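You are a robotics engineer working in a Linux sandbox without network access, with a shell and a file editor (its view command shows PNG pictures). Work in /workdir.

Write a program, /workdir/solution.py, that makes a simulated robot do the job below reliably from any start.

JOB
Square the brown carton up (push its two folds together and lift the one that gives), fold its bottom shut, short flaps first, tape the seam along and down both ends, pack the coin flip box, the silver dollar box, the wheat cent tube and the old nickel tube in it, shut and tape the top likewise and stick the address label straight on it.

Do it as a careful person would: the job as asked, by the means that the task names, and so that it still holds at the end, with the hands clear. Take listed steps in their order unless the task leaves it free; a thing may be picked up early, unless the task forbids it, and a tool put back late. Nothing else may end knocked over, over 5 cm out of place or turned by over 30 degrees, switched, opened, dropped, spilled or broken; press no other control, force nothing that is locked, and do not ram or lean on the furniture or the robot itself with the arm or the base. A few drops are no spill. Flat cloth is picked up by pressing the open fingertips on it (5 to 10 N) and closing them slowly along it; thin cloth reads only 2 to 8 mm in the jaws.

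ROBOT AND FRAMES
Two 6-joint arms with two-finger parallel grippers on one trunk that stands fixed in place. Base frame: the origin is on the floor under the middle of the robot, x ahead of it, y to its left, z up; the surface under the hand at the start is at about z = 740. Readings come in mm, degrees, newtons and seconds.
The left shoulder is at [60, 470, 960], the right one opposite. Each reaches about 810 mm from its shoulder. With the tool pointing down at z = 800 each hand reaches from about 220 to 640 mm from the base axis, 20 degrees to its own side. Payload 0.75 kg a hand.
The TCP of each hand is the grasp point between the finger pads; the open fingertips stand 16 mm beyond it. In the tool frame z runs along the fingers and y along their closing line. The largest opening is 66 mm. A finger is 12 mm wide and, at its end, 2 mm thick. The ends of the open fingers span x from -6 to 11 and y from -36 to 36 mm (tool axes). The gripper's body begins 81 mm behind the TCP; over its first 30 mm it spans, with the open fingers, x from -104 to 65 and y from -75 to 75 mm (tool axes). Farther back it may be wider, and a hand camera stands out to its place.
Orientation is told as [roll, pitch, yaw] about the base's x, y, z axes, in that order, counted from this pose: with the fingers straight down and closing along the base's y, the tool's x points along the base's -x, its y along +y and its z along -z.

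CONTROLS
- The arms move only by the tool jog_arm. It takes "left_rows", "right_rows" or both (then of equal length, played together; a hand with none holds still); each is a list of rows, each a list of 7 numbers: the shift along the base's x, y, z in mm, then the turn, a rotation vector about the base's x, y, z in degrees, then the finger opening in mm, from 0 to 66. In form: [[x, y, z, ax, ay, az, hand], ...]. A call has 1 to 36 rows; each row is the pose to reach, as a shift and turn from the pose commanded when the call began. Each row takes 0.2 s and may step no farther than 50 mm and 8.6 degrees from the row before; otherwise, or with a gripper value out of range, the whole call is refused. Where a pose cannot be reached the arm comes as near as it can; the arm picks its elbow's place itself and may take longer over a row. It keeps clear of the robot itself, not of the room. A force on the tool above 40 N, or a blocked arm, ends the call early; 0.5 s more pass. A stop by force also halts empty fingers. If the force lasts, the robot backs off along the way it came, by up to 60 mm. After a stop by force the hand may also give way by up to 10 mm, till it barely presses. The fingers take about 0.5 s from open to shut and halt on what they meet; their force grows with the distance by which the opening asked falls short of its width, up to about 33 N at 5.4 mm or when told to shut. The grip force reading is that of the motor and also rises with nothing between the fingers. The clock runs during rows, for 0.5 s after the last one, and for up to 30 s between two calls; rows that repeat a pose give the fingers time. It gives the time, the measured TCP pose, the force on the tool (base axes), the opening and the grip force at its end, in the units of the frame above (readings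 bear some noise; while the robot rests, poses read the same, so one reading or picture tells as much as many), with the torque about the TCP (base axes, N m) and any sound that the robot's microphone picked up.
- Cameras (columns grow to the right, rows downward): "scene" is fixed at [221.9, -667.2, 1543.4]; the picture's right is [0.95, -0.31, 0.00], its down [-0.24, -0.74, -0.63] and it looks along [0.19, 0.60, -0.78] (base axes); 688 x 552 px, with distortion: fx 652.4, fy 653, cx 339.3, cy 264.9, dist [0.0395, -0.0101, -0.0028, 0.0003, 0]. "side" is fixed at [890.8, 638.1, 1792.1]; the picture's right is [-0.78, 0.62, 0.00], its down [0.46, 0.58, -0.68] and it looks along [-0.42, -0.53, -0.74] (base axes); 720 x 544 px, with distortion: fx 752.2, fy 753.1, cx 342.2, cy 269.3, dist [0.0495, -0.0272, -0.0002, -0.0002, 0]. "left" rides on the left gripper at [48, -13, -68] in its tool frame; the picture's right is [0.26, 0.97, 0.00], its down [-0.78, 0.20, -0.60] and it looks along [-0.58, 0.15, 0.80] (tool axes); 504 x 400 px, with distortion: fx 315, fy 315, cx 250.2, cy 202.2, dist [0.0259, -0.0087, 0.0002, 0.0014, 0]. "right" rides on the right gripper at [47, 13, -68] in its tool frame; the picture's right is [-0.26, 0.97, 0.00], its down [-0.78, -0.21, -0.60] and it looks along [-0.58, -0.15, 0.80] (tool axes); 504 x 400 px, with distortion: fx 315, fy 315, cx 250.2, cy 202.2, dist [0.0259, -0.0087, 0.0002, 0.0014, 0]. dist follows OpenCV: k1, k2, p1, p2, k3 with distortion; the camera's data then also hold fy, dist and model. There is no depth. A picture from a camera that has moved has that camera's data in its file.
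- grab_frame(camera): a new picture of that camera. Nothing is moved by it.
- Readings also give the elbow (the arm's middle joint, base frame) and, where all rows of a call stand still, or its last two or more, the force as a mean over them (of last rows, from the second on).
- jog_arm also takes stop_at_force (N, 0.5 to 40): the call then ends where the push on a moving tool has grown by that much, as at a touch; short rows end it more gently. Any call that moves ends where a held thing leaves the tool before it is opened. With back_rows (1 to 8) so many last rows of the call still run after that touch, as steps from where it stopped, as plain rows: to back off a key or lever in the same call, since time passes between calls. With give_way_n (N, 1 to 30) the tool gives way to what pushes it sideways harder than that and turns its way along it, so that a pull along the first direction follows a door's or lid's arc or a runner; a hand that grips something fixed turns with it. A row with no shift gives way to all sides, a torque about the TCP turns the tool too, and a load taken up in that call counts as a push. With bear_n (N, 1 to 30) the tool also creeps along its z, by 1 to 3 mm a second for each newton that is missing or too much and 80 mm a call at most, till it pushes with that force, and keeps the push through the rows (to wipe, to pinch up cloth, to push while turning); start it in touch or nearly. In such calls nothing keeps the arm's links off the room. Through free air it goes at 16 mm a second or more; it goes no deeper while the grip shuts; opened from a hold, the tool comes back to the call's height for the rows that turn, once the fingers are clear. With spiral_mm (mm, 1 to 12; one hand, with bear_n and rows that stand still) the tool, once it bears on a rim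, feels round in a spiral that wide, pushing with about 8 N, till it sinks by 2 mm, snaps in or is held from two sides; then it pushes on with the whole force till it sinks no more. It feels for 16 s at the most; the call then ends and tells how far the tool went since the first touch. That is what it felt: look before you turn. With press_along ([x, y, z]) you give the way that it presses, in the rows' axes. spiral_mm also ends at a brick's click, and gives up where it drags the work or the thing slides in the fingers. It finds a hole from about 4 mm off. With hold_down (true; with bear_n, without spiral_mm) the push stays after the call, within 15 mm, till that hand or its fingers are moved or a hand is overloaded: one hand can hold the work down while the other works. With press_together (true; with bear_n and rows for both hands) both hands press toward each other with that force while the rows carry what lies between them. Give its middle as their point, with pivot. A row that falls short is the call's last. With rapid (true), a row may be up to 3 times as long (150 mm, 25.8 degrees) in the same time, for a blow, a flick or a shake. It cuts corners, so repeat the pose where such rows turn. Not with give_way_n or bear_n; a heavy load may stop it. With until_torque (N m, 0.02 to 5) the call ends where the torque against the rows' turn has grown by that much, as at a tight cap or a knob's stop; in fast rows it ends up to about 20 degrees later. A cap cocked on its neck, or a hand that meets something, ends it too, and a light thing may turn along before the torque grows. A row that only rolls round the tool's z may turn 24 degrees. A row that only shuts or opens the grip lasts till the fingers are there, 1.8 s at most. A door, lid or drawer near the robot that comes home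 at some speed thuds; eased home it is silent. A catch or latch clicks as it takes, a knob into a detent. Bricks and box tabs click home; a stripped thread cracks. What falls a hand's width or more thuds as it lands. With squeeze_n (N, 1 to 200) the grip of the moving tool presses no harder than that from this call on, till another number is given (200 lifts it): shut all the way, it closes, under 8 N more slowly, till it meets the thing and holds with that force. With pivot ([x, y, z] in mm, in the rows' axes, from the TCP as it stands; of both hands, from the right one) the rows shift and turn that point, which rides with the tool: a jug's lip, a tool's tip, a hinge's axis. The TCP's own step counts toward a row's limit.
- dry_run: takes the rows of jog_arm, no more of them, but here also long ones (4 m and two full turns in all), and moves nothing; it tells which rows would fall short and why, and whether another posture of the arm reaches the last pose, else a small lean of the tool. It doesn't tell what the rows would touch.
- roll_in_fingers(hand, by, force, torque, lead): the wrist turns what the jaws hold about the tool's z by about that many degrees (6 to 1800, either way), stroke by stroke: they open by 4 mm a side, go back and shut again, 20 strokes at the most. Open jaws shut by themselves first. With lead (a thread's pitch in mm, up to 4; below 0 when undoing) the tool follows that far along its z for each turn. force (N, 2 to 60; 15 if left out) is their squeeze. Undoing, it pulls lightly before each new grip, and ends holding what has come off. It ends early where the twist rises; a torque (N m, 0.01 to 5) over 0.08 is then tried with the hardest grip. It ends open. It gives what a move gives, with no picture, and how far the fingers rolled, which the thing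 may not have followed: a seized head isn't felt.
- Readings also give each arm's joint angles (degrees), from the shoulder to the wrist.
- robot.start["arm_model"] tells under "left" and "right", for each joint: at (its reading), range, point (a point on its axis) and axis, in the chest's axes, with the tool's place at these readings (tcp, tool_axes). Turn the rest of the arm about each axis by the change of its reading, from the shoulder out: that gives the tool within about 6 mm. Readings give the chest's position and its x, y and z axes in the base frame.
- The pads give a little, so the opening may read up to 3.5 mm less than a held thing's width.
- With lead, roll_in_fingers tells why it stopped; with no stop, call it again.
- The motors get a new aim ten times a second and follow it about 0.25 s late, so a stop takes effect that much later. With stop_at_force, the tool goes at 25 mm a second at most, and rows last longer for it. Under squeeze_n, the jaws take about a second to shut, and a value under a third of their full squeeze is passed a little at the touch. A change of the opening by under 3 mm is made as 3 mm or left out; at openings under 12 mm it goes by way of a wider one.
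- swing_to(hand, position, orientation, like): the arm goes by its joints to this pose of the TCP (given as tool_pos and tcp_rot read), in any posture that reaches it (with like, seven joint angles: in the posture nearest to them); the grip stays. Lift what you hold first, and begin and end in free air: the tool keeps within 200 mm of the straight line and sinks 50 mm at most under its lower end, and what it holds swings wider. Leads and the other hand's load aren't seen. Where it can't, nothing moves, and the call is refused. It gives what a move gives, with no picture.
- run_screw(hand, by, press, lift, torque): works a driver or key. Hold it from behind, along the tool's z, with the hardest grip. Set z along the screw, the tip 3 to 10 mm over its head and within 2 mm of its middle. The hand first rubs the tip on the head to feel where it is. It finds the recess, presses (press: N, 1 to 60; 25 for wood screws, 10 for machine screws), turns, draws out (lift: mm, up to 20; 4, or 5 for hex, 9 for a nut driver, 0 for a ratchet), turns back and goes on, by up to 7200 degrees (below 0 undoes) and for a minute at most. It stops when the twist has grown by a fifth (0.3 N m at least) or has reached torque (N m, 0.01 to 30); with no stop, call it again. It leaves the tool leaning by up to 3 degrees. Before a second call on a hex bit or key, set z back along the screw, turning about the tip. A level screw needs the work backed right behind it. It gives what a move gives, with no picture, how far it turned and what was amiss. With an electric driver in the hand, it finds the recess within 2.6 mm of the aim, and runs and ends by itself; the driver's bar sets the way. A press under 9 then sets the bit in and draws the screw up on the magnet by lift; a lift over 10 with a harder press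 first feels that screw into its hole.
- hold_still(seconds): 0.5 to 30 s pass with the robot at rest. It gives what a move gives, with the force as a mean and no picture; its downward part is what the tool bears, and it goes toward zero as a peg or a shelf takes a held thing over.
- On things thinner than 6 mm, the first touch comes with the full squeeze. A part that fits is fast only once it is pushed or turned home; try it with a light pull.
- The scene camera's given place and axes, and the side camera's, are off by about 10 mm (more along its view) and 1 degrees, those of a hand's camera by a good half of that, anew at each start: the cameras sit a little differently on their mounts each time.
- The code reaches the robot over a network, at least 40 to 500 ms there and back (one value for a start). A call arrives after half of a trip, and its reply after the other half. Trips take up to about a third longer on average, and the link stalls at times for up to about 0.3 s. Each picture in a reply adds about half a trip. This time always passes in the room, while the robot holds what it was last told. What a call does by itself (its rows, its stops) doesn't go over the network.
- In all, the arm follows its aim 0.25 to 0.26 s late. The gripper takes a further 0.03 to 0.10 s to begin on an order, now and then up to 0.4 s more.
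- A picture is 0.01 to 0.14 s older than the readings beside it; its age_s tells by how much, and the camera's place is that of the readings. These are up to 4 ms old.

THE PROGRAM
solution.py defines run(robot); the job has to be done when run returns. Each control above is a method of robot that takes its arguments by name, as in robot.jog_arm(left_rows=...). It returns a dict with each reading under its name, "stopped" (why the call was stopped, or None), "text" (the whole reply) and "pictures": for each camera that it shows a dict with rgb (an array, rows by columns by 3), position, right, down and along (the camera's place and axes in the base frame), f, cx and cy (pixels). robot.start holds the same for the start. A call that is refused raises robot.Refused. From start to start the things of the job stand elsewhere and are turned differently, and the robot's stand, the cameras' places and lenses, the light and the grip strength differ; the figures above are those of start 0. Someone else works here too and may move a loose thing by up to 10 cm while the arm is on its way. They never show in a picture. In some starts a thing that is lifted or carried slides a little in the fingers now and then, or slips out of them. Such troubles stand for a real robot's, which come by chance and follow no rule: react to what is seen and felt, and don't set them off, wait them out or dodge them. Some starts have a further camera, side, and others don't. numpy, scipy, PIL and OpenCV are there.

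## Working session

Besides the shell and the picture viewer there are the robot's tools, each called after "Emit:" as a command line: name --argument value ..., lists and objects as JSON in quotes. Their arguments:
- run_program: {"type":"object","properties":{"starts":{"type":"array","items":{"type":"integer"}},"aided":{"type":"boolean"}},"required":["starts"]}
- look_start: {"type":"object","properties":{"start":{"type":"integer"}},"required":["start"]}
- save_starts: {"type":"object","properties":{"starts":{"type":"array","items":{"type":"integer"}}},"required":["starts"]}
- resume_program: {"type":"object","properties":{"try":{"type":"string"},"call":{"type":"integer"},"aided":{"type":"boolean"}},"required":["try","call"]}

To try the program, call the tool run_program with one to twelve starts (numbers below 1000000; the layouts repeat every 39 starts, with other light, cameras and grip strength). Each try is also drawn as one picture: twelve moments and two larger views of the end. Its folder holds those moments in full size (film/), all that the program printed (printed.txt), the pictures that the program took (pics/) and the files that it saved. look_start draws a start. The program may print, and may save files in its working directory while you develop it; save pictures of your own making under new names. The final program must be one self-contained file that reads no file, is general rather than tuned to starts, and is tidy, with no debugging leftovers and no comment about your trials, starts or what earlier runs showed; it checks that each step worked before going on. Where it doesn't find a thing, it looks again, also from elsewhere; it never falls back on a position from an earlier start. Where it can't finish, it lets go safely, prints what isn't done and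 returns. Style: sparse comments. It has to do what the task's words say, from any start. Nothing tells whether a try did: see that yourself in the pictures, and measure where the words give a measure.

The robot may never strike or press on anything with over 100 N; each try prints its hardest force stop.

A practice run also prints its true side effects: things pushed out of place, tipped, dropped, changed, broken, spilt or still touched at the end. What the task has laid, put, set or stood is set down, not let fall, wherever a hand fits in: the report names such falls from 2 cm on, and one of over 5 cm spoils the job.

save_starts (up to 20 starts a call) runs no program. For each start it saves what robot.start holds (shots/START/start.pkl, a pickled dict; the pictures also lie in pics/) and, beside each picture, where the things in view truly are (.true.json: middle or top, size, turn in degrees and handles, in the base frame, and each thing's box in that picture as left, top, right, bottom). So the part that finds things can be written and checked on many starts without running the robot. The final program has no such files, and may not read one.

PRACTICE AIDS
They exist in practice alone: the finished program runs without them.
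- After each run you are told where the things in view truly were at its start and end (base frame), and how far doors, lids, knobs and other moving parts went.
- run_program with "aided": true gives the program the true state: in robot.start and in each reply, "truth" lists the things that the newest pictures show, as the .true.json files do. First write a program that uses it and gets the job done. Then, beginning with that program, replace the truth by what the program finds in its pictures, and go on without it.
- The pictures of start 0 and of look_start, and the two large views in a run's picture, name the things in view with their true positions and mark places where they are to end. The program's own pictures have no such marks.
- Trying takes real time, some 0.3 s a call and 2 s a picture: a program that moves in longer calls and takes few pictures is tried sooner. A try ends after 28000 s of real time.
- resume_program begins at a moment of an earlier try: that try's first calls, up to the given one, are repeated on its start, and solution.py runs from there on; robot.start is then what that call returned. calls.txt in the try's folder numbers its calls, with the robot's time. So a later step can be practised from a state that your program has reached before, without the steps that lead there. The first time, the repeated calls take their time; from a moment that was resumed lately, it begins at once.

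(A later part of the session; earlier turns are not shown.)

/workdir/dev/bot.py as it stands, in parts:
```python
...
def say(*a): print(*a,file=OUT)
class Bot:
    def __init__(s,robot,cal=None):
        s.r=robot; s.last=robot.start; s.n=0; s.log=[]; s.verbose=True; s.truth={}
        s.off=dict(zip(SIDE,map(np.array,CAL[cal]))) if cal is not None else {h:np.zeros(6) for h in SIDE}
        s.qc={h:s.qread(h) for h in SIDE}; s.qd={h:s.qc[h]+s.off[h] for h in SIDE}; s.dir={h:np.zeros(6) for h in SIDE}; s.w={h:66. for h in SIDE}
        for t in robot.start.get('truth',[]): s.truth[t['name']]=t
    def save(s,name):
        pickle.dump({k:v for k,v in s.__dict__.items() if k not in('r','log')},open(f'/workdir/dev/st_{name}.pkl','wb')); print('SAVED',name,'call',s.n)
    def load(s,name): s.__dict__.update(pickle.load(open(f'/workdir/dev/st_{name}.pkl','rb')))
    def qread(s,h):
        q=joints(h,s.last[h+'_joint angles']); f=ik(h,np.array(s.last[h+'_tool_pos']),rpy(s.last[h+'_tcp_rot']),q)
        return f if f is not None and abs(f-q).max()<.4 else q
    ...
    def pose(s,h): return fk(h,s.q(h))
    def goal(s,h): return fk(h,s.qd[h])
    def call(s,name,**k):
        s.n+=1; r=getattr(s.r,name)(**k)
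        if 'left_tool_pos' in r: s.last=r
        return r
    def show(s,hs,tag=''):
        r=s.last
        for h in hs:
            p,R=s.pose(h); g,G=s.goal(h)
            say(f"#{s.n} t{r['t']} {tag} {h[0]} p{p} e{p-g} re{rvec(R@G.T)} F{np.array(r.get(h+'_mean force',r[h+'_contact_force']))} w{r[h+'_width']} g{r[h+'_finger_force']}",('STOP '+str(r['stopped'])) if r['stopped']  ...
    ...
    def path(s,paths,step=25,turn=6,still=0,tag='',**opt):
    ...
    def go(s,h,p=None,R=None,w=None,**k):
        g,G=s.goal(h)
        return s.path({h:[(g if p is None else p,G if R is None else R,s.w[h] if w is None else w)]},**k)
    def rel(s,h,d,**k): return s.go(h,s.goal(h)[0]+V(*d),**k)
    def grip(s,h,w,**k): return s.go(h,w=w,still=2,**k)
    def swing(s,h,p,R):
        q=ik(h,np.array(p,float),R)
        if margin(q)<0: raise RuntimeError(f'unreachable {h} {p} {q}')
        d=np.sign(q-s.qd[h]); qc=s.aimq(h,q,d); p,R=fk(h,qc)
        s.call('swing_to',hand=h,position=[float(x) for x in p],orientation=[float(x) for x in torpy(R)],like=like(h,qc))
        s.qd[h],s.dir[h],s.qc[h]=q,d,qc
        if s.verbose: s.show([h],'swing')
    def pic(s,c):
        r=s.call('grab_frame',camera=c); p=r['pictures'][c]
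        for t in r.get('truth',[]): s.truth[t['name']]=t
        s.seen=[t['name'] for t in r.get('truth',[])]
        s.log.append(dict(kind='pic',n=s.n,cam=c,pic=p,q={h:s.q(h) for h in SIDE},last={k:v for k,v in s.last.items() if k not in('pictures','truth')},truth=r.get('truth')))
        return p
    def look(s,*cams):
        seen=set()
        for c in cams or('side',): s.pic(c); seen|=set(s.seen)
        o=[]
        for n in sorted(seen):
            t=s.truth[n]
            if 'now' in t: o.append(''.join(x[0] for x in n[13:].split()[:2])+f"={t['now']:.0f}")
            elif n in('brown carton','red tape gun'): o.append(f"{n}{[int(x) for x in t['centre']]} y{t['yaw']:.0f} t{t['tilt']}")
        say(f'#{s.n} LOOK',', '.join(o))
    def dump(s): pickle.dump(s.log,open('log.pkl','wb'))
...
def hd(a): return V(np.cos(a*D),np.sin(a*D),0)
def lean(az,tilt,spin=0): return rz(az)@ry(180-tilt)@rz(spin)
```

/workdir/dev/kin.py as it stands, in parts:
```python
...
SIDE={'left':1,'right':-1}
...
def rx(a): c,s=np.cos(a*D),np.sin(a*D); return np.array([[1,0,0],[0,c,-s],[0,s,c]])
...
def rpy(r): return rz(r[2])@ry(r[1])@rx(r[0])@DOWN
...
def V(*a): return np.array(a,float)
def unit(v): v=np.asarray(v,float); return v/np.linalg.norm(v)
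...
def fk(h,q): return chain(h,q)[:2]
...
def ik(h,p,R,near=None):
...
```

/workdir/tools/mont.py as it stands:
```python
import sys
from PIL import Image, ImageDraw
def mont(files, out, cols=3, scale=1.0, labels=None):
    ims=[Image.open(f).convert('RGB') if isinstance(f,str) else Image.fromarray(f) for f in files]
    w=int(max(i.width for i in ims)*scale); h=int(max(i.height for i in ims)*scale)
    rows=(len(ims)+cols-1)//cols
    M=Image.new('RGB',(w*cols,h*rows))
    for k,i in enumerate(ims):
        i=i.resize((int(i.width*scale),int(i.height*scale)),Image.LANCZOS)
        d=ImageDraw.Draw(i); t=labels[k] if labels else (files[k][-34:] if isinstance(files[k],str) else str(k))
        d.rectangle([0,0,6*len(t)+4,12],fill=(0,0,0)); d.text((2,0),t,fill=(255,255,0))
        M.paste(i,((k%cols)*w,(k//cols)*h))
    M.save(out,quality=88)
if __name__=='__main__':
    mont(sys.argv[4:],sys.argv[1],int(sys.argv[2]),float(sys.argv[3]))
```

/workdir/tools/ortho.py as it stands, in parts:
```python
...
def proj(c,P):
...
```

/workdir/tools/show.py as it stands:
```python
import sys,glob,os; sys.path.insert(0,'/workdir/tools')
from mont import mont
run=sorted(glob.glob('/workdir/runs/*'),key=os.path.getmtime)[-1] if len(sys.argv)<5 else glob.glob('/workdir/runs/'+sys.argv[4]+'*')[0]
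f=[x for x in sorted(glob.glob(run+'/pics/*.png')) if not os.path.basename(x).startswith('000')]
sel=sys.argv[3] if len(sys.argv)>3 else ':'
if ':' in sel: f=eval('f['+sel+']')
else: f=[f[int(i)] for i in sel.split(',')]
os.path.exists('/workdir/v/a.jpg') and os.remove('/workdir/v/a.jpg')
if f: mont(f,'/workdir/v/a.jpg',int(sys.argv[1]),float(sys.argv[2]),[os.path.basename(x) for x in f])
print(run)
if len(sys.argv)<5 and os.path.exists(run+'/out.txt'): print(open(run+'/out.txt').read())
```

```bash
cd /workdir; python3 - <<'E'
s=open('dev/bot.py').read()
s=s.replace("""+f"={t['now']:.0f}")""","""+f"={t['now']:.{s.dec}f}")""").replace("class Bot:\n","class Bot:\n    dec=0\n")
open('dev/bot.py','w').write(s)
E
cat > solution.py <<'E'
import sys; sys.path.insert(0,'/workdir/dev')
from bot import *
def run(robot):
    b=Bot(robot,0); b.load('a'); b.last=robot.start; b.verbose=False
    a=hd(-93.6); w=40
    L=V(451,23,740)-0*a
    def edge(p,az,tilt,press=0):
        R=lean(az,tilt); x=-5 if tilt>=0 else -5
        return (p-R@V(x,0,16),R,w)
    def th():
        b.pic('side'); t=b.truth
        return t['brown carton left wall']['now'],t['brown carton']['centre'],t['brown carton']['tilt']
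    for tl,hr,tr in((14,9.5,25),(14,7,25),(14,11.5,25),(8,9.5,25),(14,3,-8),(20,9.5,25)):
        b.path({'left':[(b.goal('left')[0]-5*a+4*Z,b.goal('left')[1],w)],'right':[(b.goal('right')[0]+10*a,b.goal('right')[1],w)]})
        c=V(*th()[1]); c[2]=740; L=c-110*a; Rf=c+260*a
        hl=12*np.sin(tl*D)
        b.path({'left':[edge(L-4*a+(hl+4)*Z,-93.6,tl),edge(L-2*a+(hl-1)*Z,-93.6,tl)],'right':[edge(Rf+8*a+(hr+1)*Z,86.4,tr),edge(Rf+5*a+hr*Z,86.4,tr)]},still=2)
        gl=b.goal('left'); gr=edge(Rf-2*a+hr*Z,86.4,tr)
        b.path({'left':[(*gl,w,-Z*8)],'right':[(*gr,)]},still=1)
        b.path({'left':[(*gl,w,a*12-Z*8)],'right':[(*gr,-a*20)]},still=2); say(tl,hr,tr,th()); b.show(SIDE)
        b.path({'right':[(gr[0]+10*Z,gr[1],w,-a*20)]},still=2); r=th(); say(r); b.show(SIDE)
        if r[0]>4: break
        b.path({'left':[(*gl,w,-Z*4)],'right':[gr]})
    b.look('scene','left','right')
    b.dump()
E
```

```text
(no output)
```

Emit:
resume_program --try "012_start0" --call 9 --aided true

```text
start 0: the program ran to its end; ended at 30 s after 20 calls; force stops 0; side effects: swap carton is still touched; swap carton right is still touched; swap carton back is still touched; swap carton left is still touched; picture: runs/014_start0/film.png
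truly, at the start (base frame, mm): brown carton middle [442.0, -169.0, 742.0], turned -94.0 degrees; coin flip box middle [390.0, 138.0, 768.0], turned -101.0 degrees; brown carton inside top [400.0, -166.0, 818.0], turned -94.0 degrees; silver dollar box middle [300.0, 156.0, 761.0], turned -101.0 degrees; wheat cent tube middle [376.0, 288.0, 762.0], turned -101.0 degrees; old nickel tube middle [364.0, 229.0, 762.0], turned -101.0 degrees; address label middle [564.0, 96.0, 815.0], turned -111.0 degrees; goods board middle [360.0, 207.0, 744.0], turned -101.0 degrees; brown carton left bottom flap middle [362.0, -129.0, 748.0], turned to 0.0 degrees (shut 90.0, open 0.0); brown carton front bottom flap middle [356.0, -164.0, 742.0], turned to 0.0 degrees (shut 90.0, open 0.0); brown carton left wall middle [444.0, -134.0, 748.0], turned to 2.0 degrees (shut 90.0, open 0.0); brown carton back bottom flap middle [347.0, -313.0, 751.0], turned to 0.0 degrees (shut 90.0, open 0.0); brown carton back wall middle [433.0, -319.0, 751.0], turned to 178.0 degrees (shut 90.0, open 0.0); label feeder middle [588.0, 87.0, 777.0], turned -111.0 degrees; brown carton left top flap middle [526.0, -139.0, 748.0], turned to 0.0 degrees (shut 90.0, open 0.0); brown carton right bottom flap middle [348.0, -349.0, 744.0], turned to -0.0 degrees (shut 90.0, open 0.0)
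truly, at the end (base frame, mm): brown carton middle [445.0, -91.0, 742.0], turned -93.0 degrees; coin flip box middle [390.0, 138.0, 768.0], turned -101.0 degrees; brown carton inside top [403.0, -89.0, 818.0], turned -93.0 degrees; silver dollar box middle [300.0, 156.0, 761.0], turned -101.0 degrees; wheat cent tube middle [376.0, 288.0, 762.0], turned -101.0 degrees; old nickel tube middle [364.0, 229.0, 762.0], turned -101.0 degrees; address label middle [564.0, 96.0, 815.0], turned -111.0 degrees; brown carton left wall middle [447.0, -56.0, 753.0], turned to 5.8 degrees (shut 90.0, open 0.0); brown carton right wall middle [434.0, -276.0, 749.0], turned to 5.8 degrees (shut 90.0, open 0.0); brown carton left top flap middle [529.0, -61.0, 753.0], turned to 0.0 degrees (shut 90.0, open 0.0); brown carton left bottom flap middle [365.0, -51.0, 753.0], turned to 0.0 degrees (shut 90.0, open 0.0); brown carton right bottom flap middle [352.0, -271.0, 749.0], turned to 0.2 degrees (shut 90.0, open 0.0); brown carton back wall middle [436.0, -240.0, 761.0], turned to 174.2 degrees (shut 90.0, open 0.0); brown carton right top flap middle [516.0, -281.0, 750.0], turned to 0.4 degrees (shut 90.0, open 0.0); brown carton back bottom flap middle [350.0, -235.0, 761.0], turned to 0.0 degrees (shut 90.0, open 0.0); brown carton front top flap middle [531.0, -97.0, 742.0], turned to 0.0 degrees (shut 90.0, open 0.0)
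truly, parts that move: brown carton left bottom flap turns from 90 (shut) to 0 (open) degrees: 0 at the start, 0 to 0 on the way, 0 at the end; brown carton front bottom flap turns from 90 (shut) to 0 (open) degrees: 0 at the start, 0 to 0.2 on the way, 0.2 at the end; brown carton left wall turns from 90 (shut) to 0 (open) degrees: 2 at the start, 2 to 5.8 on the way, 5.8 at the end; brown carton back bottom flap turns from 90 (shut) to 0 (open) degrees: 0 at the start, 0 to 0 on the way, 0 at the end; brown carton back wall turns from 90 (shut) to 0 (open) degrees: 178 at the start, 174.2 to 178 on the way, 174.2 at the end; brown carton left top flap turns from 90 (shut) to 0 (open) degrees: 0 at the start, 0 to 0 on the way, 0 at the end; brown carton right bottom flap turns from 90 (shut) to 0 (open) degrees: -0 at the start, -0 to 0.2 on the way, 0.2 at the end; brown carton right wall turns from 90 (shut) to 0 (open) degrees: 2 at the start, 2 to 5.8 on the way, 5.8 at the end
```

```bash
cd /workdir; python3 tools/show.py 2 0.9 -4: | cut -c1-200
```

```text
/workdir/runs/014_start0
14 9.5 25 (2.0, [446.0, -90.0, 742.0], 0)
#15 t18.1  l p[455.8  24.2 758.9] e[ 4.2 -0.3  2.7] re[-0.5 -0.3  0.8] F[ 2.6 11.5 14.1] w39.8 g0.0 
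#15 t18.1  r p[ 426.6 -358.3  761.6] e[-0.5  6.4 -0.3] re[ 0.3  0.2 -0.2] F[ -0.2 -15.4   0.9] w40.1 g0.0 
(2.0, [443.0, -96.0, 742.0], 0)
#17 t19.6  l p[452.   19.  759.2] e[ 0.4 -5.5  2.9] re[-1.  -0.6 -0.6] F[ 3.   8.5 11.8] w39.8 g0.0 
#17 t19.6  r p[ 415.4 -325.   774.2] e[-11.7  39.7   2.3] re[1.2 0.5 4.5] F[ 1.1 -1.4 -3.5] w40.1 g0.0 
14 7 25 (2.0, [445.0, -91.0, 742.0], 0)
#24 t28.3  l p[453.8  22.6 758.7] e[4.2 0.1 2.5] re[-0.3 -0.2  0.7] F[-1.9 15.5 13.4] w39.8 g0.0 
#24 t28.3  r p[ 424.5 -360.1  759.1] e[-0.6  6.7 -0.3] re[ 0.4  0.3 -0.3] F[ -0.3 -15.2   1.3] w40.1 g0.1 
(5.7, [445.0, -91.0, 742.0], 0)
#26 t29.7  l p[453.9  22.5 758.7] e[ 4.3 -0.   2.5] re[-0.3 -0.2  0.8] F[-2.1 16.  12.3] w39.8 g0.0 
#26 t29.7  r p[ 424.1 -359.1  769.8] e[-1.   7.7  0.4] re[ 0.4  0.4 -0.1] F[  1.  -13.7  -3.6] w40.1 g0.1 
#29 LOOK brown carton[445, -91, 742] y-93 t0, bb=0, bw=174, ft=0, lb=0, lt=0, lw=6, rb=0, rt=0, rw=6
```

```bash
cd /workdir; cat > solution.py <<'E'
import sys; sys.path.insert(0,'/workdir/dev')
from bot import *
def run(robot):
    b=Bot(robot,0); b.load('a'); b.last=robot.start; b.verbose=False
    a=hd(-93.4); w=40
    def edge(p,az,tilt,press=0):
        R=lean(az,tilt)
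        return (p-R@V(-5,0,16),R,w)
    def th():
        b.pic('side'); t=b.truth
        return t['brown carton left wall']['now'],t['brown carton']['centre'],t['brown carton']['tilt']
    tl,hr,tr=14,7,25
    b.path({'left':[(b.goal('left')[0]-5*a+4*Z,b.goal('left')[1],w)],'right':[(b.goal('right')[0]+10*a,b.goal('right')[1],w)]})
    c=V(*th()[1]); c[2]=740; L=c-110*a; Rf=c+260*a
    hl=12*np.sin(tl*D)
    b.path({'left':[edge(L-4*a+(hl+4)*Z,-93.6,tl),edge(L-2*a+(hl-1)*Z,-93.6,tl)],'right':[edge(Rf+8*a+(hr+1)*Z,86.4,tr),edge(Rf+5*a+hr*Z,86.4,tr)]},still=2)
    gl=b.goal('left'); gr=edge(Rf+2*a+hr*Z,86.4,tr)
    b.path({'left':[(*gl,w,-Z*8)],'right':[(*gr,)]},still=1)
    b.path({'left':[(*gl,w,a*8-Z*8)],'right':[(*gr,-a*12)]},still=2); say(tl,hr,tr,th()); b.show(SIDE)
    B=c+112*a+(hr-5.2)*Z
    for t,F in((5,12),(8,9),(12,7),(20,5),(35,3),(50,2),(70,1.5),(90,1)):
        b.path({'right':[(*edge(B+150*(a*np.cos(t*D)+Z*np.sin(t*D)),86.4,tr),-a*F)]},still=2,step=12); r=th(); say(t,F,r); b.show(['right'])
    b.look('scene','left','right'); b.save('b')
    for t in(90,100,110,120):
        b.path({'right':[(*edge(B+150*(a*np.cos(t*D)+Z*np.sin(t*D)),86.4,tr),-a*1)]},still=2,step=12); r=th(); say(t,r); b.show(['right'])
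        b.rel('right',a*70+Z*3,step=12,still=2); say('released',th()); b.call('hold_still',seconds=5); say(th())
    b.dump()
E
```

```text
(no output)
```

Emit:
resume_program --try "012_start0" --call 9 --aided true

```text
start 0: the program crashed; ended at 44 s after 32 calls; force stops 0; side effects: swap carton right is still touched; swap carton back is still touched; swap carton left is still touched; swap label feed is still touched; picture: runs/015_start0/film.png
truly, at the start (base frame, mm): brown carton middle [442.0, -169.0, 742.0], turned -94.0 degrees; coin flip box middle [390.0, 138.0, 768.0], turned -101.0 degrees; brown carton inside top [400.0, -166.0, 818.0], turned -94.0 degrees; silver dollar box middle [300.0, 156.0, 761.0], turned -101.0 degrees; wheat cent tube middle [376.0, 288.0, 762.0], turned -101.0 degrees; old nickel tube middle [364.0, 229.0, 762.0], turned -101.0 degrees; address label middle [564.0, 96.0, 815.0], turned -111.0 degrees; goods board middle [360.0, 207.0, 744.0], turned -101.0 degrees; brown carton left bottom flap middle [362.0, -129.0, 748.0], turned to 0.0 degrees (shut 90.0, open 0.0); brown carton front bottom flap middle [356.0, -164.0, 742.0], turned to 0.0 degrees (shut 90.0, open 0.0); brown carton left wall middle [444.0, -134.0, 748.0], turned to 2.0 degrees (shut 90.0, open 0.0); brown carton back bottom flap middle [347.0, -313.0, 751.0], turned to 0.0 degrees (shut 90.0, open 0.0); brown carton back wall middle [433.0, -319.0, 751.0], turned to 178.0 degrees (shut 90.0, open 0.0); label feeder middle [588.0, 87.0, 777.0], turned -111.0 degrees; brown carton left top flap middle [526.0, -139.0, 748.0], turned to 0.0 degrees (shut 90.0, open 0.0); brown carton right bottom flap middle [348.0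, -349.0, 744.0], turned to -0.0 degrees (shut 90.0, open 0.0)
truly, at the end (base frame, mm): brown carton middle [465.0, -80.0, 744.0], turned -94.0 degrees; coin flip box middle [390.0, 138.0, 768.0], turned -101.0 degrees; silver dollar box middle [300.0, 156.0, 761.0], turned -101.0 degrees; wheat cent tube middle [376.0, 288.0, 762.0], turned -101.0 degrees; old nickel tube middle [364.0, 229.0, 762.0], turned -101.0 degrees; address label middle [564.0, 96.0, 815.0], turned -111.0 degrees; brown carton left wall middle [470.0, -4.0, 810.0], turned to 60.3 degrees (shut 90.0, open 0.0); brown carton right wall middle [455.0, -227.0, 813.0], turned to 60.3 degrees (shut 90.0, open 0.0); brown carton left bottom flap middle [388.0, 2.0, 810.0], turned to 0.0 degrees (shut 90.0, open 0.0); brown carton left top flap middle [552.0, -11.0, 810.0], turned to 1.8 degrees (shut 90.0, open 0.0); brown carton right top flap middle [537.0, -233.0, 813.0], turned to -0.0 degrees (shut 90.0, open 0.0); brown carton back wall middle [460.0, -151.0, 879.0], turned to 119.7 degrees (shut 90.0, open 0.0); label feeder middle [588.0, 87.0, 777.0], turned -111.0 degrees; brown carton right bottom flap middle [373.0, -221.0, 813.0], turned to -0.0 degrees (shut 90.0, open 0.0); brown carton back top flap middle [546.0, -157.0, 879.0], turned to 0.0 degrees (shut 90.0, open 0.0); brown carton front bottom flap middle [379.0, -74.0, 744.0], turned to 0.0 degrees (shut 90.0, open 0.0)
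truly, parts that move: brown carton left bottom flap turns from 90 (shut) to 0 (open) degrees: 0 at the start, 0 to 0 on the way, 0 at the end; brown carton front bottom flap turns from 90 (shut) to 0 (open) degrees: 0 at the start, 0 to 0 on the way, 0 at the end; brown carton left wall turns from 90 (shut) to 0 (open) degrees: 2 at the start, 2 to 60.4 on the way, 60.3 at the end; brown carton back bottom flap turns from 90 (shut) to 0 (open) degrees: 0 at the start, 0 to 0 on the way, 0 at the end; brown carton back wall turns from 90 (shut) to 0 (open) degrees: 178 at the start, 119.6 to 178 on the way, 119.7 at the end; brown carton left top flap turns from 90 (shut) to 0 (open) degrees: 0 at the start, 0 to 1.8 on the way, 1.8 at the end; brown carton right bottom flap turns from 90 (shut) to 0 (open) degrees: -0 at the start, -0 to -0 on the way, -0 at the end; brown carton right wall turns from 90 (shut) to 0 (open) degrees: 2 at the start, 2 to 60.4 on the way, 60.3 at the end
SAVED b call 34
Traceback (most recent call last):
  File "solution.py", line 25, in run
    b.path({'right':[(*edge(B+150*(a*np.cos(t*D)+Z*np.sin(t*D)),86.4,tr),-a*1)]},still=2,step=12); r=th(); say(t,r); b.show(['right'])
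    ~~~~~~^^^^^^^^^^^^^^^^^^^^^^^^^^^^^^^^^^^^^^^^^^^^^^^^^^^^^^^^^^^^^^^^^^^^^^^^^^^^^^^^^^^^^^^
  File "/workdir/dev/bot.py", line 68, in path
    if not opt: raise RuntimeError(r['stopped'])
                ^^^^^^^^^^^^^^^^^^^^^^^^^^^^^^^^
RuntimeError: stopped in row 10 (right hand): the arm was blocked (hand on something outside); the commanded pose is now the measured one
```

```bash
cd /workdir; python3 tools/show.py 3 0.7 8,9,10,11,12,13,-3,-1 | cut -c1-200
```

```text
/workdir/runs/015_start0
14 7 25 (2.0, [446.0, -91.0, 742.0], 0)
#15 t17.6  l p[453.4  23.4 758.9] e[ 2.2 -1.1  2.7] re[-0.4  0.2  0.7] F[-3.5 13.1 12.7] w40.1 g0.1 
#15 t17.6  r p[ 426.6 -359.6  759.5] e[-1.1  9.2  0.1] re[0.4 0.3 0.1] F[-0.4 -7.5  1.7] w40.1 g0.3 
5 12 (2.5, [446.0, -91.0, 743.0], 1)
#17 t18.9  r p[ 425.6 -359.6  767.1] e[-2.1  8.6 -0.2] re[0.4 0.7 0.1] F[ 2.1 -7.  -3.8] w40.1 g0.1 
8 9 (2.6, [446.0, -92.0, 746.0], 2)
#19 t20.3  r p[ 425.7 -360.   776.2] e[-2.2  7.3  1.1] re[0.3 0.4 0.2] F[ 3.2 -5.8 -3.4] w40.1 g0.0 
12 7 (2.6, [446.0, -93.0, 748.0], 4)
#21 t21.7  r p[ 425.  -360.6  784.2] e[-2.9  4.9 -1.1] re[0.2 0.6 0.2] F[ 0.5 -5.5 -3.8] w40.1 g0.1 
20 5 (2.6, [445.0, -94.0, 755.0], 7)
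#23 t23.3  r p[ 427.5 -360.3  805. ] e[-0.8 -0.5 -0.5] re[ 0.2  0.4 -0.6] F[-0.6 -4.8 -3.1] w40.1 g0.1 
35 3 (3.4, [444.0, -93.0, 764.0], 12)
#25 t25.2  r p[ 432.2 -354.   839.9] e[  2.9 -12.2  -0.3] re[-0.5 -0.1 -1.4] F[-0.7 -8.2 -2.1] w40.1 g0.0 
50 2 (45.4, [444.0, -96.0, 744.0], 1)
#27 t27.2  r p[ 432.1 -318.6  868.8] e[ 1.1 -3.3 -0.3] re[ 0.1  0.3 -0.8] F[ 0.1 -2.9 -2.8] w40.1 g0.0 
70 1.5 (60.4, [444.0, -97.0, 745.0], 1)
#29 t29.4  r p[ 439.3 -288.   892.7] e[  5.7 -17.7  -2.5] re[-0.4 -0.1 -1.8] F[-0.2 -8.4 -3. ] w40.1 g0.1 
90 1 (59.4, [460.0, -83.0, 747.0], 3)
#31 t31.6  r p[ 459.5 -271.2  899.1] e[ 22.8 -52.2  -5.1] re[-2.3 -1.2 -2.5] F[ -6.  -23.7   0.9] w39.8 g0.0 
#34 LOOK brown carton[460, -82, 747] y-94 t3, bt=0, bw=121, fb=0, lb=0, lt=0, lw=59, rb=-0, rt=-0, rw=59
90 (59.4, [461.0, -82.0, 747.0], 3)
#36 t33.5  r p[ 459.7 -270.8  899.3] e[ 23.  -51.8  -4.9] re[-2.3 -1.3 -2.5] F[ -5.9 -23.4   1.2] w39.8 g0.1 
released (44.2, [462.0, -81.0, 758.0], 8)
(44.1, [461.0, -82.0, 758.0], 9)
```

View /workdir/v/a.jpg

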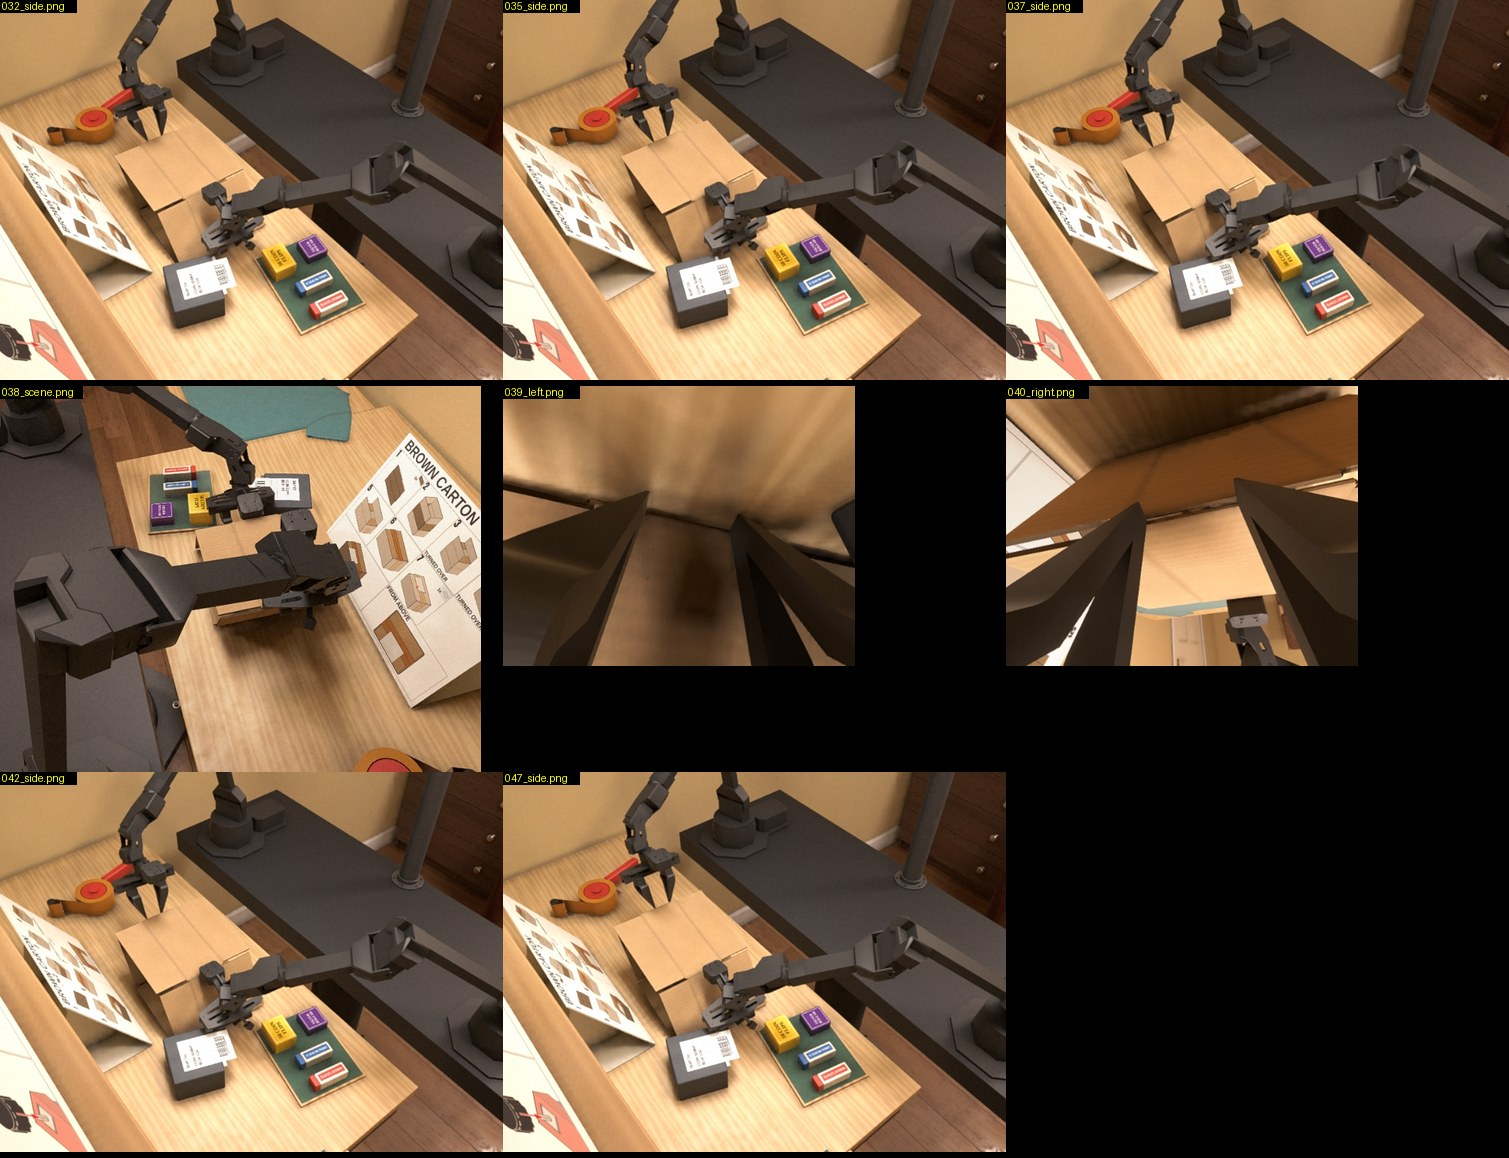

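```bash
cd /workdir; ls v; ls runs/006_start18/pics runs/007_start0/pics | grep png | tr '\n' ' '; cat runs/006_start18/solution.py; python3 tools/show.py 3 1 : 006
```

```text
a.jpg
b.jpg
000_left.png 000_right.png 000_scene.png 000_side.png 011_scene.png 012_left.png 013_right.png 015_scene.png 016_left.png 017_right.png 019_scene.png 021_scene.png 023_scene.png 025_scene.png 027_scene.png 029_scene.png 031_side.png 000_left.png 000_right.png 000_scene.png 000_side.png import sys; sys.path.insert(0,'/workdir/dev')
from bot import *
def run(robot):
    b=Bot(robot,18)
    c=V(473,-27,740); a=V(np.cos(-82*D),np.sin(-82*D),0); t=np.cross(Z,a)
    L=c-110*a; H=c+110*a
    RL=frame(a*np.sin(40*D)-Z*np.cos(40*D),t)
    RR=frame(-a*np.sin(45*D)-Z*np.cos(45*D),Z)
    for R in(RR,RR@rz(180)): say(ik('right',H+150*a,R))
    RR=max((RR,RR@rz(180)),key=lambda R:margin(ik('right',H+150*a,R)))
    up=unit(-a+Z); w=20
    def rt(tip): return tip+up*(w/2+1)-RR[:,2]*16
    def lt(tip): return tip-RL[:,2]*16
    b.swing('left',lt(L-25*a+90*Z),RL); b.swing('right',rt(H+175*a+90*Z),RR)
    b.path({'left':[(lt(L-25*a+20*Z),RL,50)],'right':[(rt(H+175*a+20*Z),RR,w)]})
    for z in(10,6,3,0,-3):
        b.path({'left':[(lt(L-25*a+z*Z),RL)],'right':[(rt(H+175*a+z*Z),RR)]},still=2,tag=f'z{z}')
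    b.look('scene','left','right')
    b.path({'left':[(lt(L-5*a+2*Z),RL)],'right':[(rt(H+146*a+1*Z),RR)]},step=6,still=2)
    b.look('scene','left','right'); b.save('a')
    th0=0
    for th in(10,25,45,70,90):
        P=[(rt(H+(146-th_/90*10)*(a*np.cos(th_*D)+Z*np.sin(th_*D))+(2*a+3*Z)*th_/90),RR) for th_ in np.linspace(th0,th,6)[1:]]
        b.path({'right':P},still=2,tag=f'th{th}'); th0=th; b.look('scene')
    b.save('b')
    b.rel('right',40*(a+Z)); b.look('scene'); b.call('hold_still',seconds=3); b.look('side')
    b.dump()
/workdir/runs/006_start18
```

View /workdir/v/a.jpg

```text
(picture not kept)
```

```bash
cd /workdir; cat tools/ortho.py; cat >> dev/bot.py <<'E'
def mount(h):
    s=SIDE[h]; r=unit([.26*s,.97,0]); a=unit([-.58,.15*s,.80]); return V(47.5,-13*s,-68),np.stack([r,unit(np.cross(a,r)),a],1)
def viewpose(h,eye,target,up):
    """tool pose that puts the hand camera at eye, the target in the upper middle of the picture"""
    m,M=mount(h); a=unit(target-eye); r=unit(np.cross(a,up)); C=np.stack([r,np.cross(a,r),a],1)@rx(-12)
    R=C@M.T; R=Rot.from_matrix(R).as_matrix(); return eye-R@m,R
E
cat > solution.py <<'E'
import sys; sys.path.insert(0,'/workdir/dev')
from bot import *
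def run(robot):
    b=Bot(robot,0); b.verbose=False
    u=hd(16); v=np.cross(Z,u); c=V(464,-579,769); H=V(379,-621,769)
    for eye,tg,up in((c+240*Z-10*u,c,v),(c+115*u+170*Z,c+120*u,u),(c+125*u+150*v+110*Z,c+120*u,Z),(c+100*u-150*v+110*Z,c+120*u,Z),(H+170*Z,H,u)):
        p,R=viewpose('right',eye,tg,up)
        try: b.swing('right',p,R); b.go('right',w=66,still=1); b.pic('right')
        except Exception as e: say(e)
    say(b.truth['red tape gun'])
    b.dump()
E
```

```text
import numpy as np, cv2, pickle, json, glob
def proj(c,P):
    P=np.asarray(P,float); d=P-np.array(c['position'])
    x=d@np.array(c['right']); y=d@np.array(c['down']); z=d@np.array(c['along'])
    zz=np.maximum(z,1e-3); x=x/zz; y=y/zz; r2=np.minimum(x*x+y*y,2.5); k1,k2,p1,p2,k3=c['dist']
    f=1+k1*r2+k2*r2*r2
    xd=x*f+2*p1*x*y+p2*(r2+2*x*x); yd=y*f+p1*(r2+2*y*y)+2*p2*x*y
    u=c['f']*xd+c['cx']; v=c['fy']*yd+c['cy']
    u=np.where(z>1,u,-1e4)
    return np.stack([u,v],-1)
def ortho(c,z=740,x0=100,x1=900,y0=-800,y1=550,res=2.):
    xs=np.arange(x1,x0,-res); ys=np.arange(y1,y0,-res)
    X,Y=np.meshgrid(xs,ys,indexing='ij')
    uv=proj(c,np.stack([X,Y,np.full_like(X,z)],-1)).astype(np.float32)
    im=cv2.remap(c['rgb'],uv[...,0],uv[...,1],cv2.INTER_LINEAR)
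    return im
def load(f):
    c=json.load(open(f.replace('.png','.json'))); c['rgb']=cv2.imread(f)[...,::-1].copy(); return c
```

Emit:
run_program --starts '[0]' --aided true

```text
start 0: the program ran to its end; ended at 15 s after 12 calls; force stops 0; side effects: none; picture: runs/016_start0/film.png
truly, at the start (base frame, mm): brown carton middle [442.0, -169.0, 742.0], turned -94.0 degrees; coin flip box middle [390.0, 138.0, 768.0], turned -101.0 degrees; brown carton inside top [400.0, -166.0, 818.0], turned -94.0 degrees; silver dollar box middle [300.0, 156.0, 761.0], turned -101.0 degrees; wheat cent tube middle [376.0, 288.0, 762.0], turned -101.0 degrees; old nickel tube middle [364.0, 229.0, 762.0], turned -101.0 degrees; address label middle [564.0, 96.0, 815.0], turned -111.0 degrees; goods board middle [360.0, 207.0, 744.0], turned -101.0 degrees; brown carton left bottom flap middle [362.0, -129.0, 748.0], turned to 0.0 degrees (shut 90.0, open 0.0); brown carton front bottom flap middle [356.0, -164.0, 742.0], turned to 0.0 degrees (shut 90.0, open 0.0); brown carton left wall middle [444.0, -134.0, 748.0], turned to 2.0 degrees (shut 90.0, open 0.0); brown carton back bottom flap middle [347.0, -313.0, 751.0], turned to 0.0 degrees (shut 90.0, open 0.0); brown carton back wall middle [433.0, -319.0, 751.0], turned to 178.0 degrees (shut 90.0, open 0.0); label feeder middle [588.0, 87.0, 777.0], turned -111.0 degrees; brown carton left top flap middle [526.0, -139.0, 748.0], turned to 0.0 degrees (shut 90.0, open 0.0); brown carton right bottom flap middle [348.0, -349.0, 744.0], turned to -0.0 degrees (shut 90.0, open 0.0)
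truly, at the end (base frame, mm): brown carton middle [432.0, -188.0, 742.0], turned -99.0 degrees; coin flip box middle [390.0, 138.0, 768.0], turned -101.0 degrees; brown carton inside top [390.0, -181.0, 818.0], turned -99.0 degrees; silver dollar box middle [300.0, 156.0, 761.0], turned -101.0 degrees; wheat cent tube middle [376.0, 288.0, 762.0], turned -101.0 degrees; old nickel tube middle [364.0, 229.0, 762.0], turned -101.0 degrees; address label middle [564.0, 96.0, 815.0], turned -111.0 degrees; red tape gun middle [346.0, -677.0, 769.0], turned 5.0 degrees; brown carton right wall middle [404.0, -371.0, 744.0], turned to 2.0 degrees (shut 90.0, open 0.0); goods board middle [360.0, 207.0, 744.0], turned -101.0 degrees; brown carton right top flap middle [486.0, -383.0, 744.0], turned to -0.1 degrees (shut 90.0, open 0.0); brown carton right bottom flap middle [323.0, -358.0, 744.0], turned to 0.1 degrees (shut 90.0, open 0.0); brown carton back wall middle [409.0, -336.0, 751.0], turned to 178.0 degrees (shut 90.0, open 0.0); brown carton back top flap middle [495.0, -349.0, 751.0], turned to 0.5 degrees (shut 90.0, open 0.0); brown carton back bottom flap middle [324.0, -323.0, 751.0], turned to 0.0 degrees (shut 90.0, open 0.0); label feeder middle [588.0, 87.0, 777.0], turned -111.0 degrees
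truly, parts that move: brown carton left bottom flap turns from 90 (shut) to 0 (open) degrees: 0 at the start, 0 to 0 on the way, 0 at the end; brown carton front bottom flap turns from 90 (shut) to 0 (open) degrees: 0 at the start, 0 to 0 on the way, 0 at the end; brown carton left wall turns from 90 (shut) to 0 (open) degrees: 2 at the start, 2 to 2 on the way, 2 at the end; brown carton back bottom flap turns from 90 (shut) to 0 (open) degrees: 0 at the start, 0 to 0 on the way, 0 at the end; brown carton back wall turns from 90 (shut) to 0 (open) degrees: 178 at the start, 178 to 178 on the way, 178 at the end; brown carton left top flap turns from 90 (shut) to 0 (open) degrees: 0 at the start, 0 to 0 on the way, 0 at the end; brown carton right bottom flap turns from 90 (shut) to 0 (open) degrees: -0 at the start, -0 to 0.1 on the way, 0.1 at the end; brown carton right top flap turns from 90 (shut) to 0 (open) degrees: -0 at the start, -0.2 to -0 on the way, -0.1 at the end
```

```bash
cd /workdir; python3 tools/show.py 3 1.1 : | cut -c1-300
```

```text
/workdir/runs/016_start0
unreachable right [ 592.6 -639.2  817.5] None
{'name': 'red tape gun', 'centre': [346.0, -677.0, 769.0], 'size': [307.0, 125.0, 58.0], 'yaw': 5.0, 'tilt': 0, 'foot_top_z': [740.0, 798.0], 'handles': [[255.0, -702.0, 769.0]]}
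```

View /workdir/v/a.jpg

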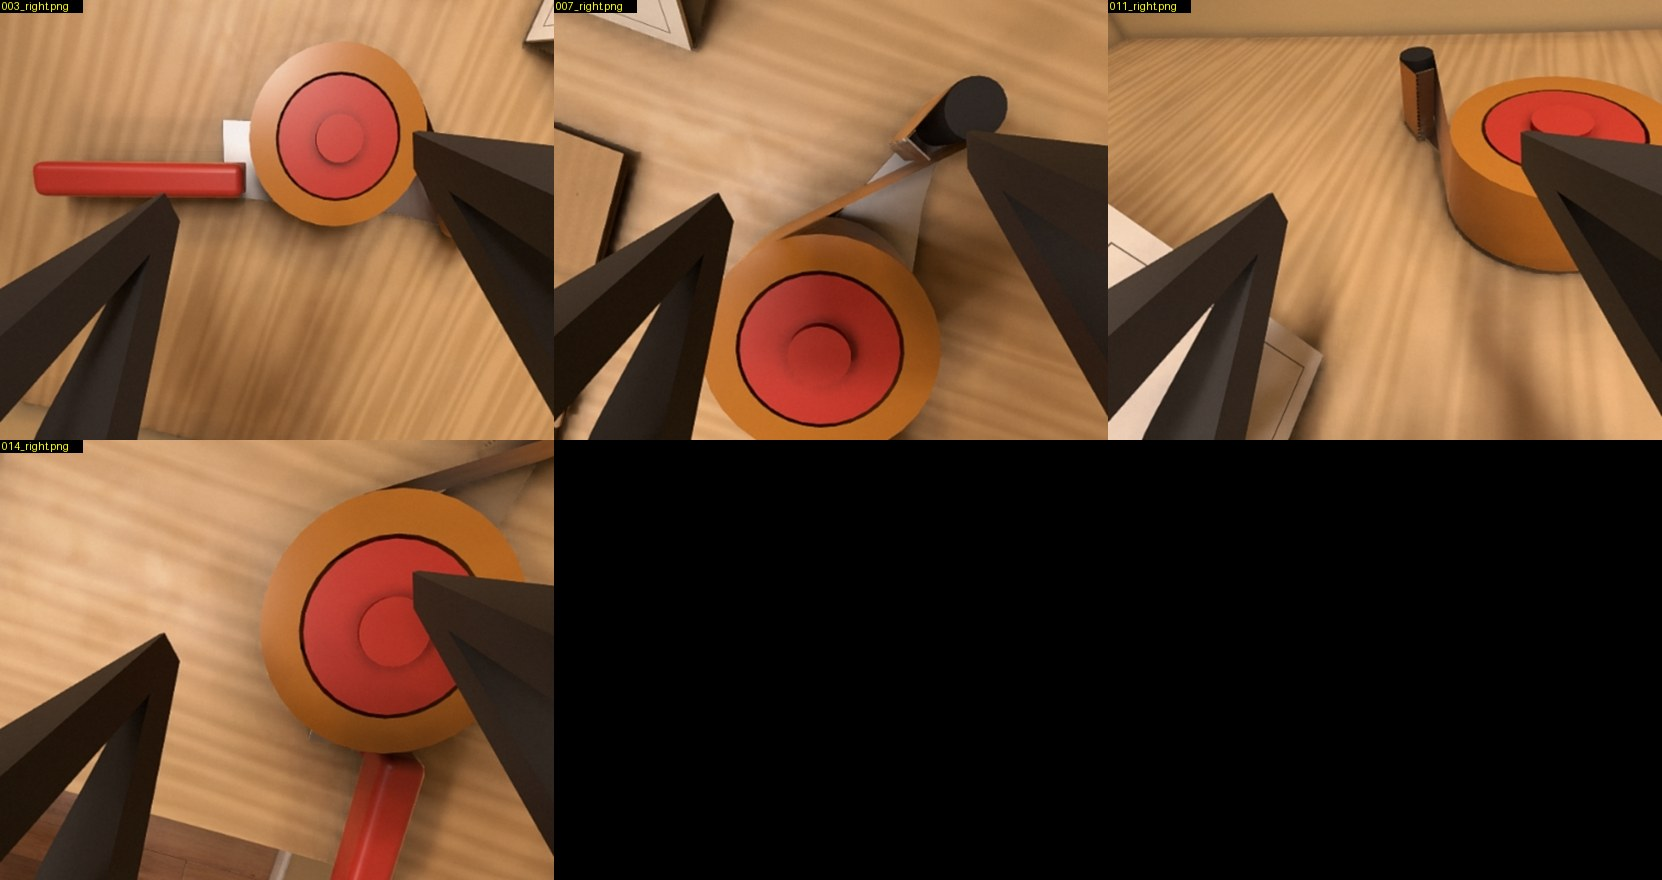

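```bash
cd /workdir; cat > tools/gunview.py <<'E'
import sys,pickle; sys.path[:0]=['/workdir/dev','/workdir/tools']
from kin import *
from ortho import *
log=[e for e in pickle.load(open('runs/016_start0/log.pkl','rb')) if e['kind']=='pic']
def truecam(e):
    c=dict(e['pic']); h=e['cam']; L=e['last']
    p0,R0=np.array(L[h+'_tool_pos']),rpy(L[h+'_tcp_rot']); p1,R1=fk(h,e['q'][h]); T=R1@R0.T
    c['position']=p1+T@(np.array(c['position'])-p0)
    for k in('right','down','along'): c[k]=T@np.array(c[k])
    return c
u=V(np.cos(16*D),np.sin(16*D),0); v=np.cross([0,0,1],u); H=V(379,-621,0)
outs=[]
for i,z,rng in((0,792,(-80,270,-50,100)),(1,792,(90,270,-50,70)),(1,742,(90,270,-50,70))):
    c=truecam(log[i]); res=.25 if i else .35
    U,W=np.meshgrid(np.arange(rng[0],rng[1],res),np.arange(rng[3],rng[2],-res))
    P=H+U[...,None]*u+W[...,None]*v+V(0,0,z); uv=proj(c,P).astype(np.float32)
    im=cv2.remap(c['rgb'],uv[...,0],uv[...,1],cv2.INTER_CUBIC)[...,::-1].copy()
    for x in range(rng[0]//20*20,rng[1],20):
        X=int((x-rng[0])/res); cv2.line(im,(X,0),(X,2000),(0,255,0),1); cv2.putText(im,str(x),(X+2,12),0,.4,(255,255,255))
    for y in range(rng[2]//20*20,rng[3],20):
        Y=int((rng[3]-y)/res); cv2.line(im,(0,Y),(2000,Y),(0,255,0),1); cv2.putText(im,str(y),(2,Y-2),0,.4,(255,255,255))
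    outs.append(im)
b=np.hstack(outs[1:]); a=np.zeros((outs[0].shape[0],b.shape[1],3),np.uint8); a[:,:outs[0].shape[1]]=outs[0]
z=cv2.resize(log[2]['pic']['rgb'][30:140,230:340,::-1],(428,428),interpolation=cv2.INTER_CUBIC); a[:428,-428:]=z
cv2.imwrite('v/a.jpg',np.vstack([a,b]))
E
python3 tools/gunview.py
```

```text
(no output)
```

View /workdir/v/a.jpg

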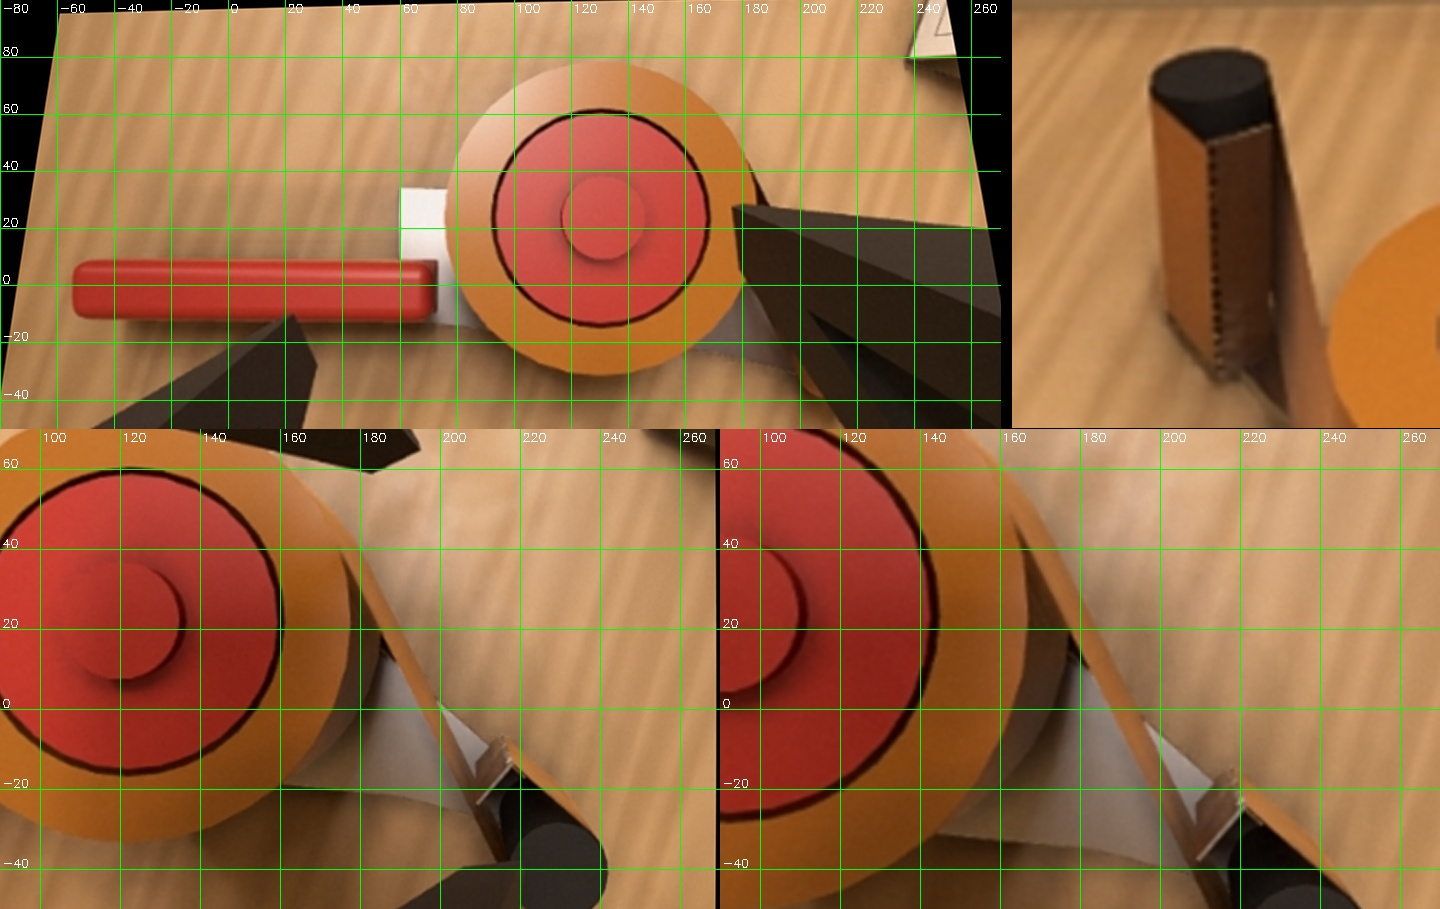

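```bash
cd /workdir; python3 - <<'E'
s=open('dev/bot.py').read()
s=s.replace("""o.append(f"{n}{[int(x) for x in t['centre']]} y{t['yaw']:.0f} t{t['tilt']}")""","""o.append(f"{n}{[int(x) for x in t['centre']]} y{t['yaw']:.0f} t{t['tilt']}"+(' intool %s %s'%tuple(s.pose('right')[1].T@(np.array(x)-s.pose('right')[0]) for x in(t['handles'][0],t['centre'])) if 'handles' in t else ''))
            elif 'tape' in n: o.append(str(t))""")
open('dev/bot.py','w').write(s)
E
cat > solution.py <<'E'
import sys; sys.path.insert(0,'/workdir/dev')
from bot import *
def run(robot):
    b=Bot(robot,0)
    u=hd(16); v=np.cross(Z,u); H=V(379,-621,769)
    R=lean(16,0); p=H+48*u; p[2]=760
    b.path({'right':[(V(*p[:2],950),R,50),(p+50*Z,R),(p,R)]},still=2)
    b.look('right'); b.grip('right',0); b.look('side')
    b.path({'right':[(p+20*Z,R,0)]},step=5,still=2); b.look('side')
    b.path({'right':[(p+160*Z,R,0)]},step=15,still=2); b.look('side','right')
    RO=V(-(233-48),-31.5,-9)
    def gun(roller,az,al):
        n=hd(az); s=hd(az+90); uu=s*np.cos(al*D)+Z*np.sin(al*D); R=np.stack([-uu,np.cross(n,-uu),n],1)
        return roller-R@RO,R,0
    P=gun(V(500,-230,860),45,-60); say(P[0],ik('right',*P[:2]))
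    b.path({'right':[(V(450,-450,1000),R,0),P]},step=20,still=2); b.look('side','scene')
    b.save('g')
    b.dump()
E
```

```text
(no output)
```

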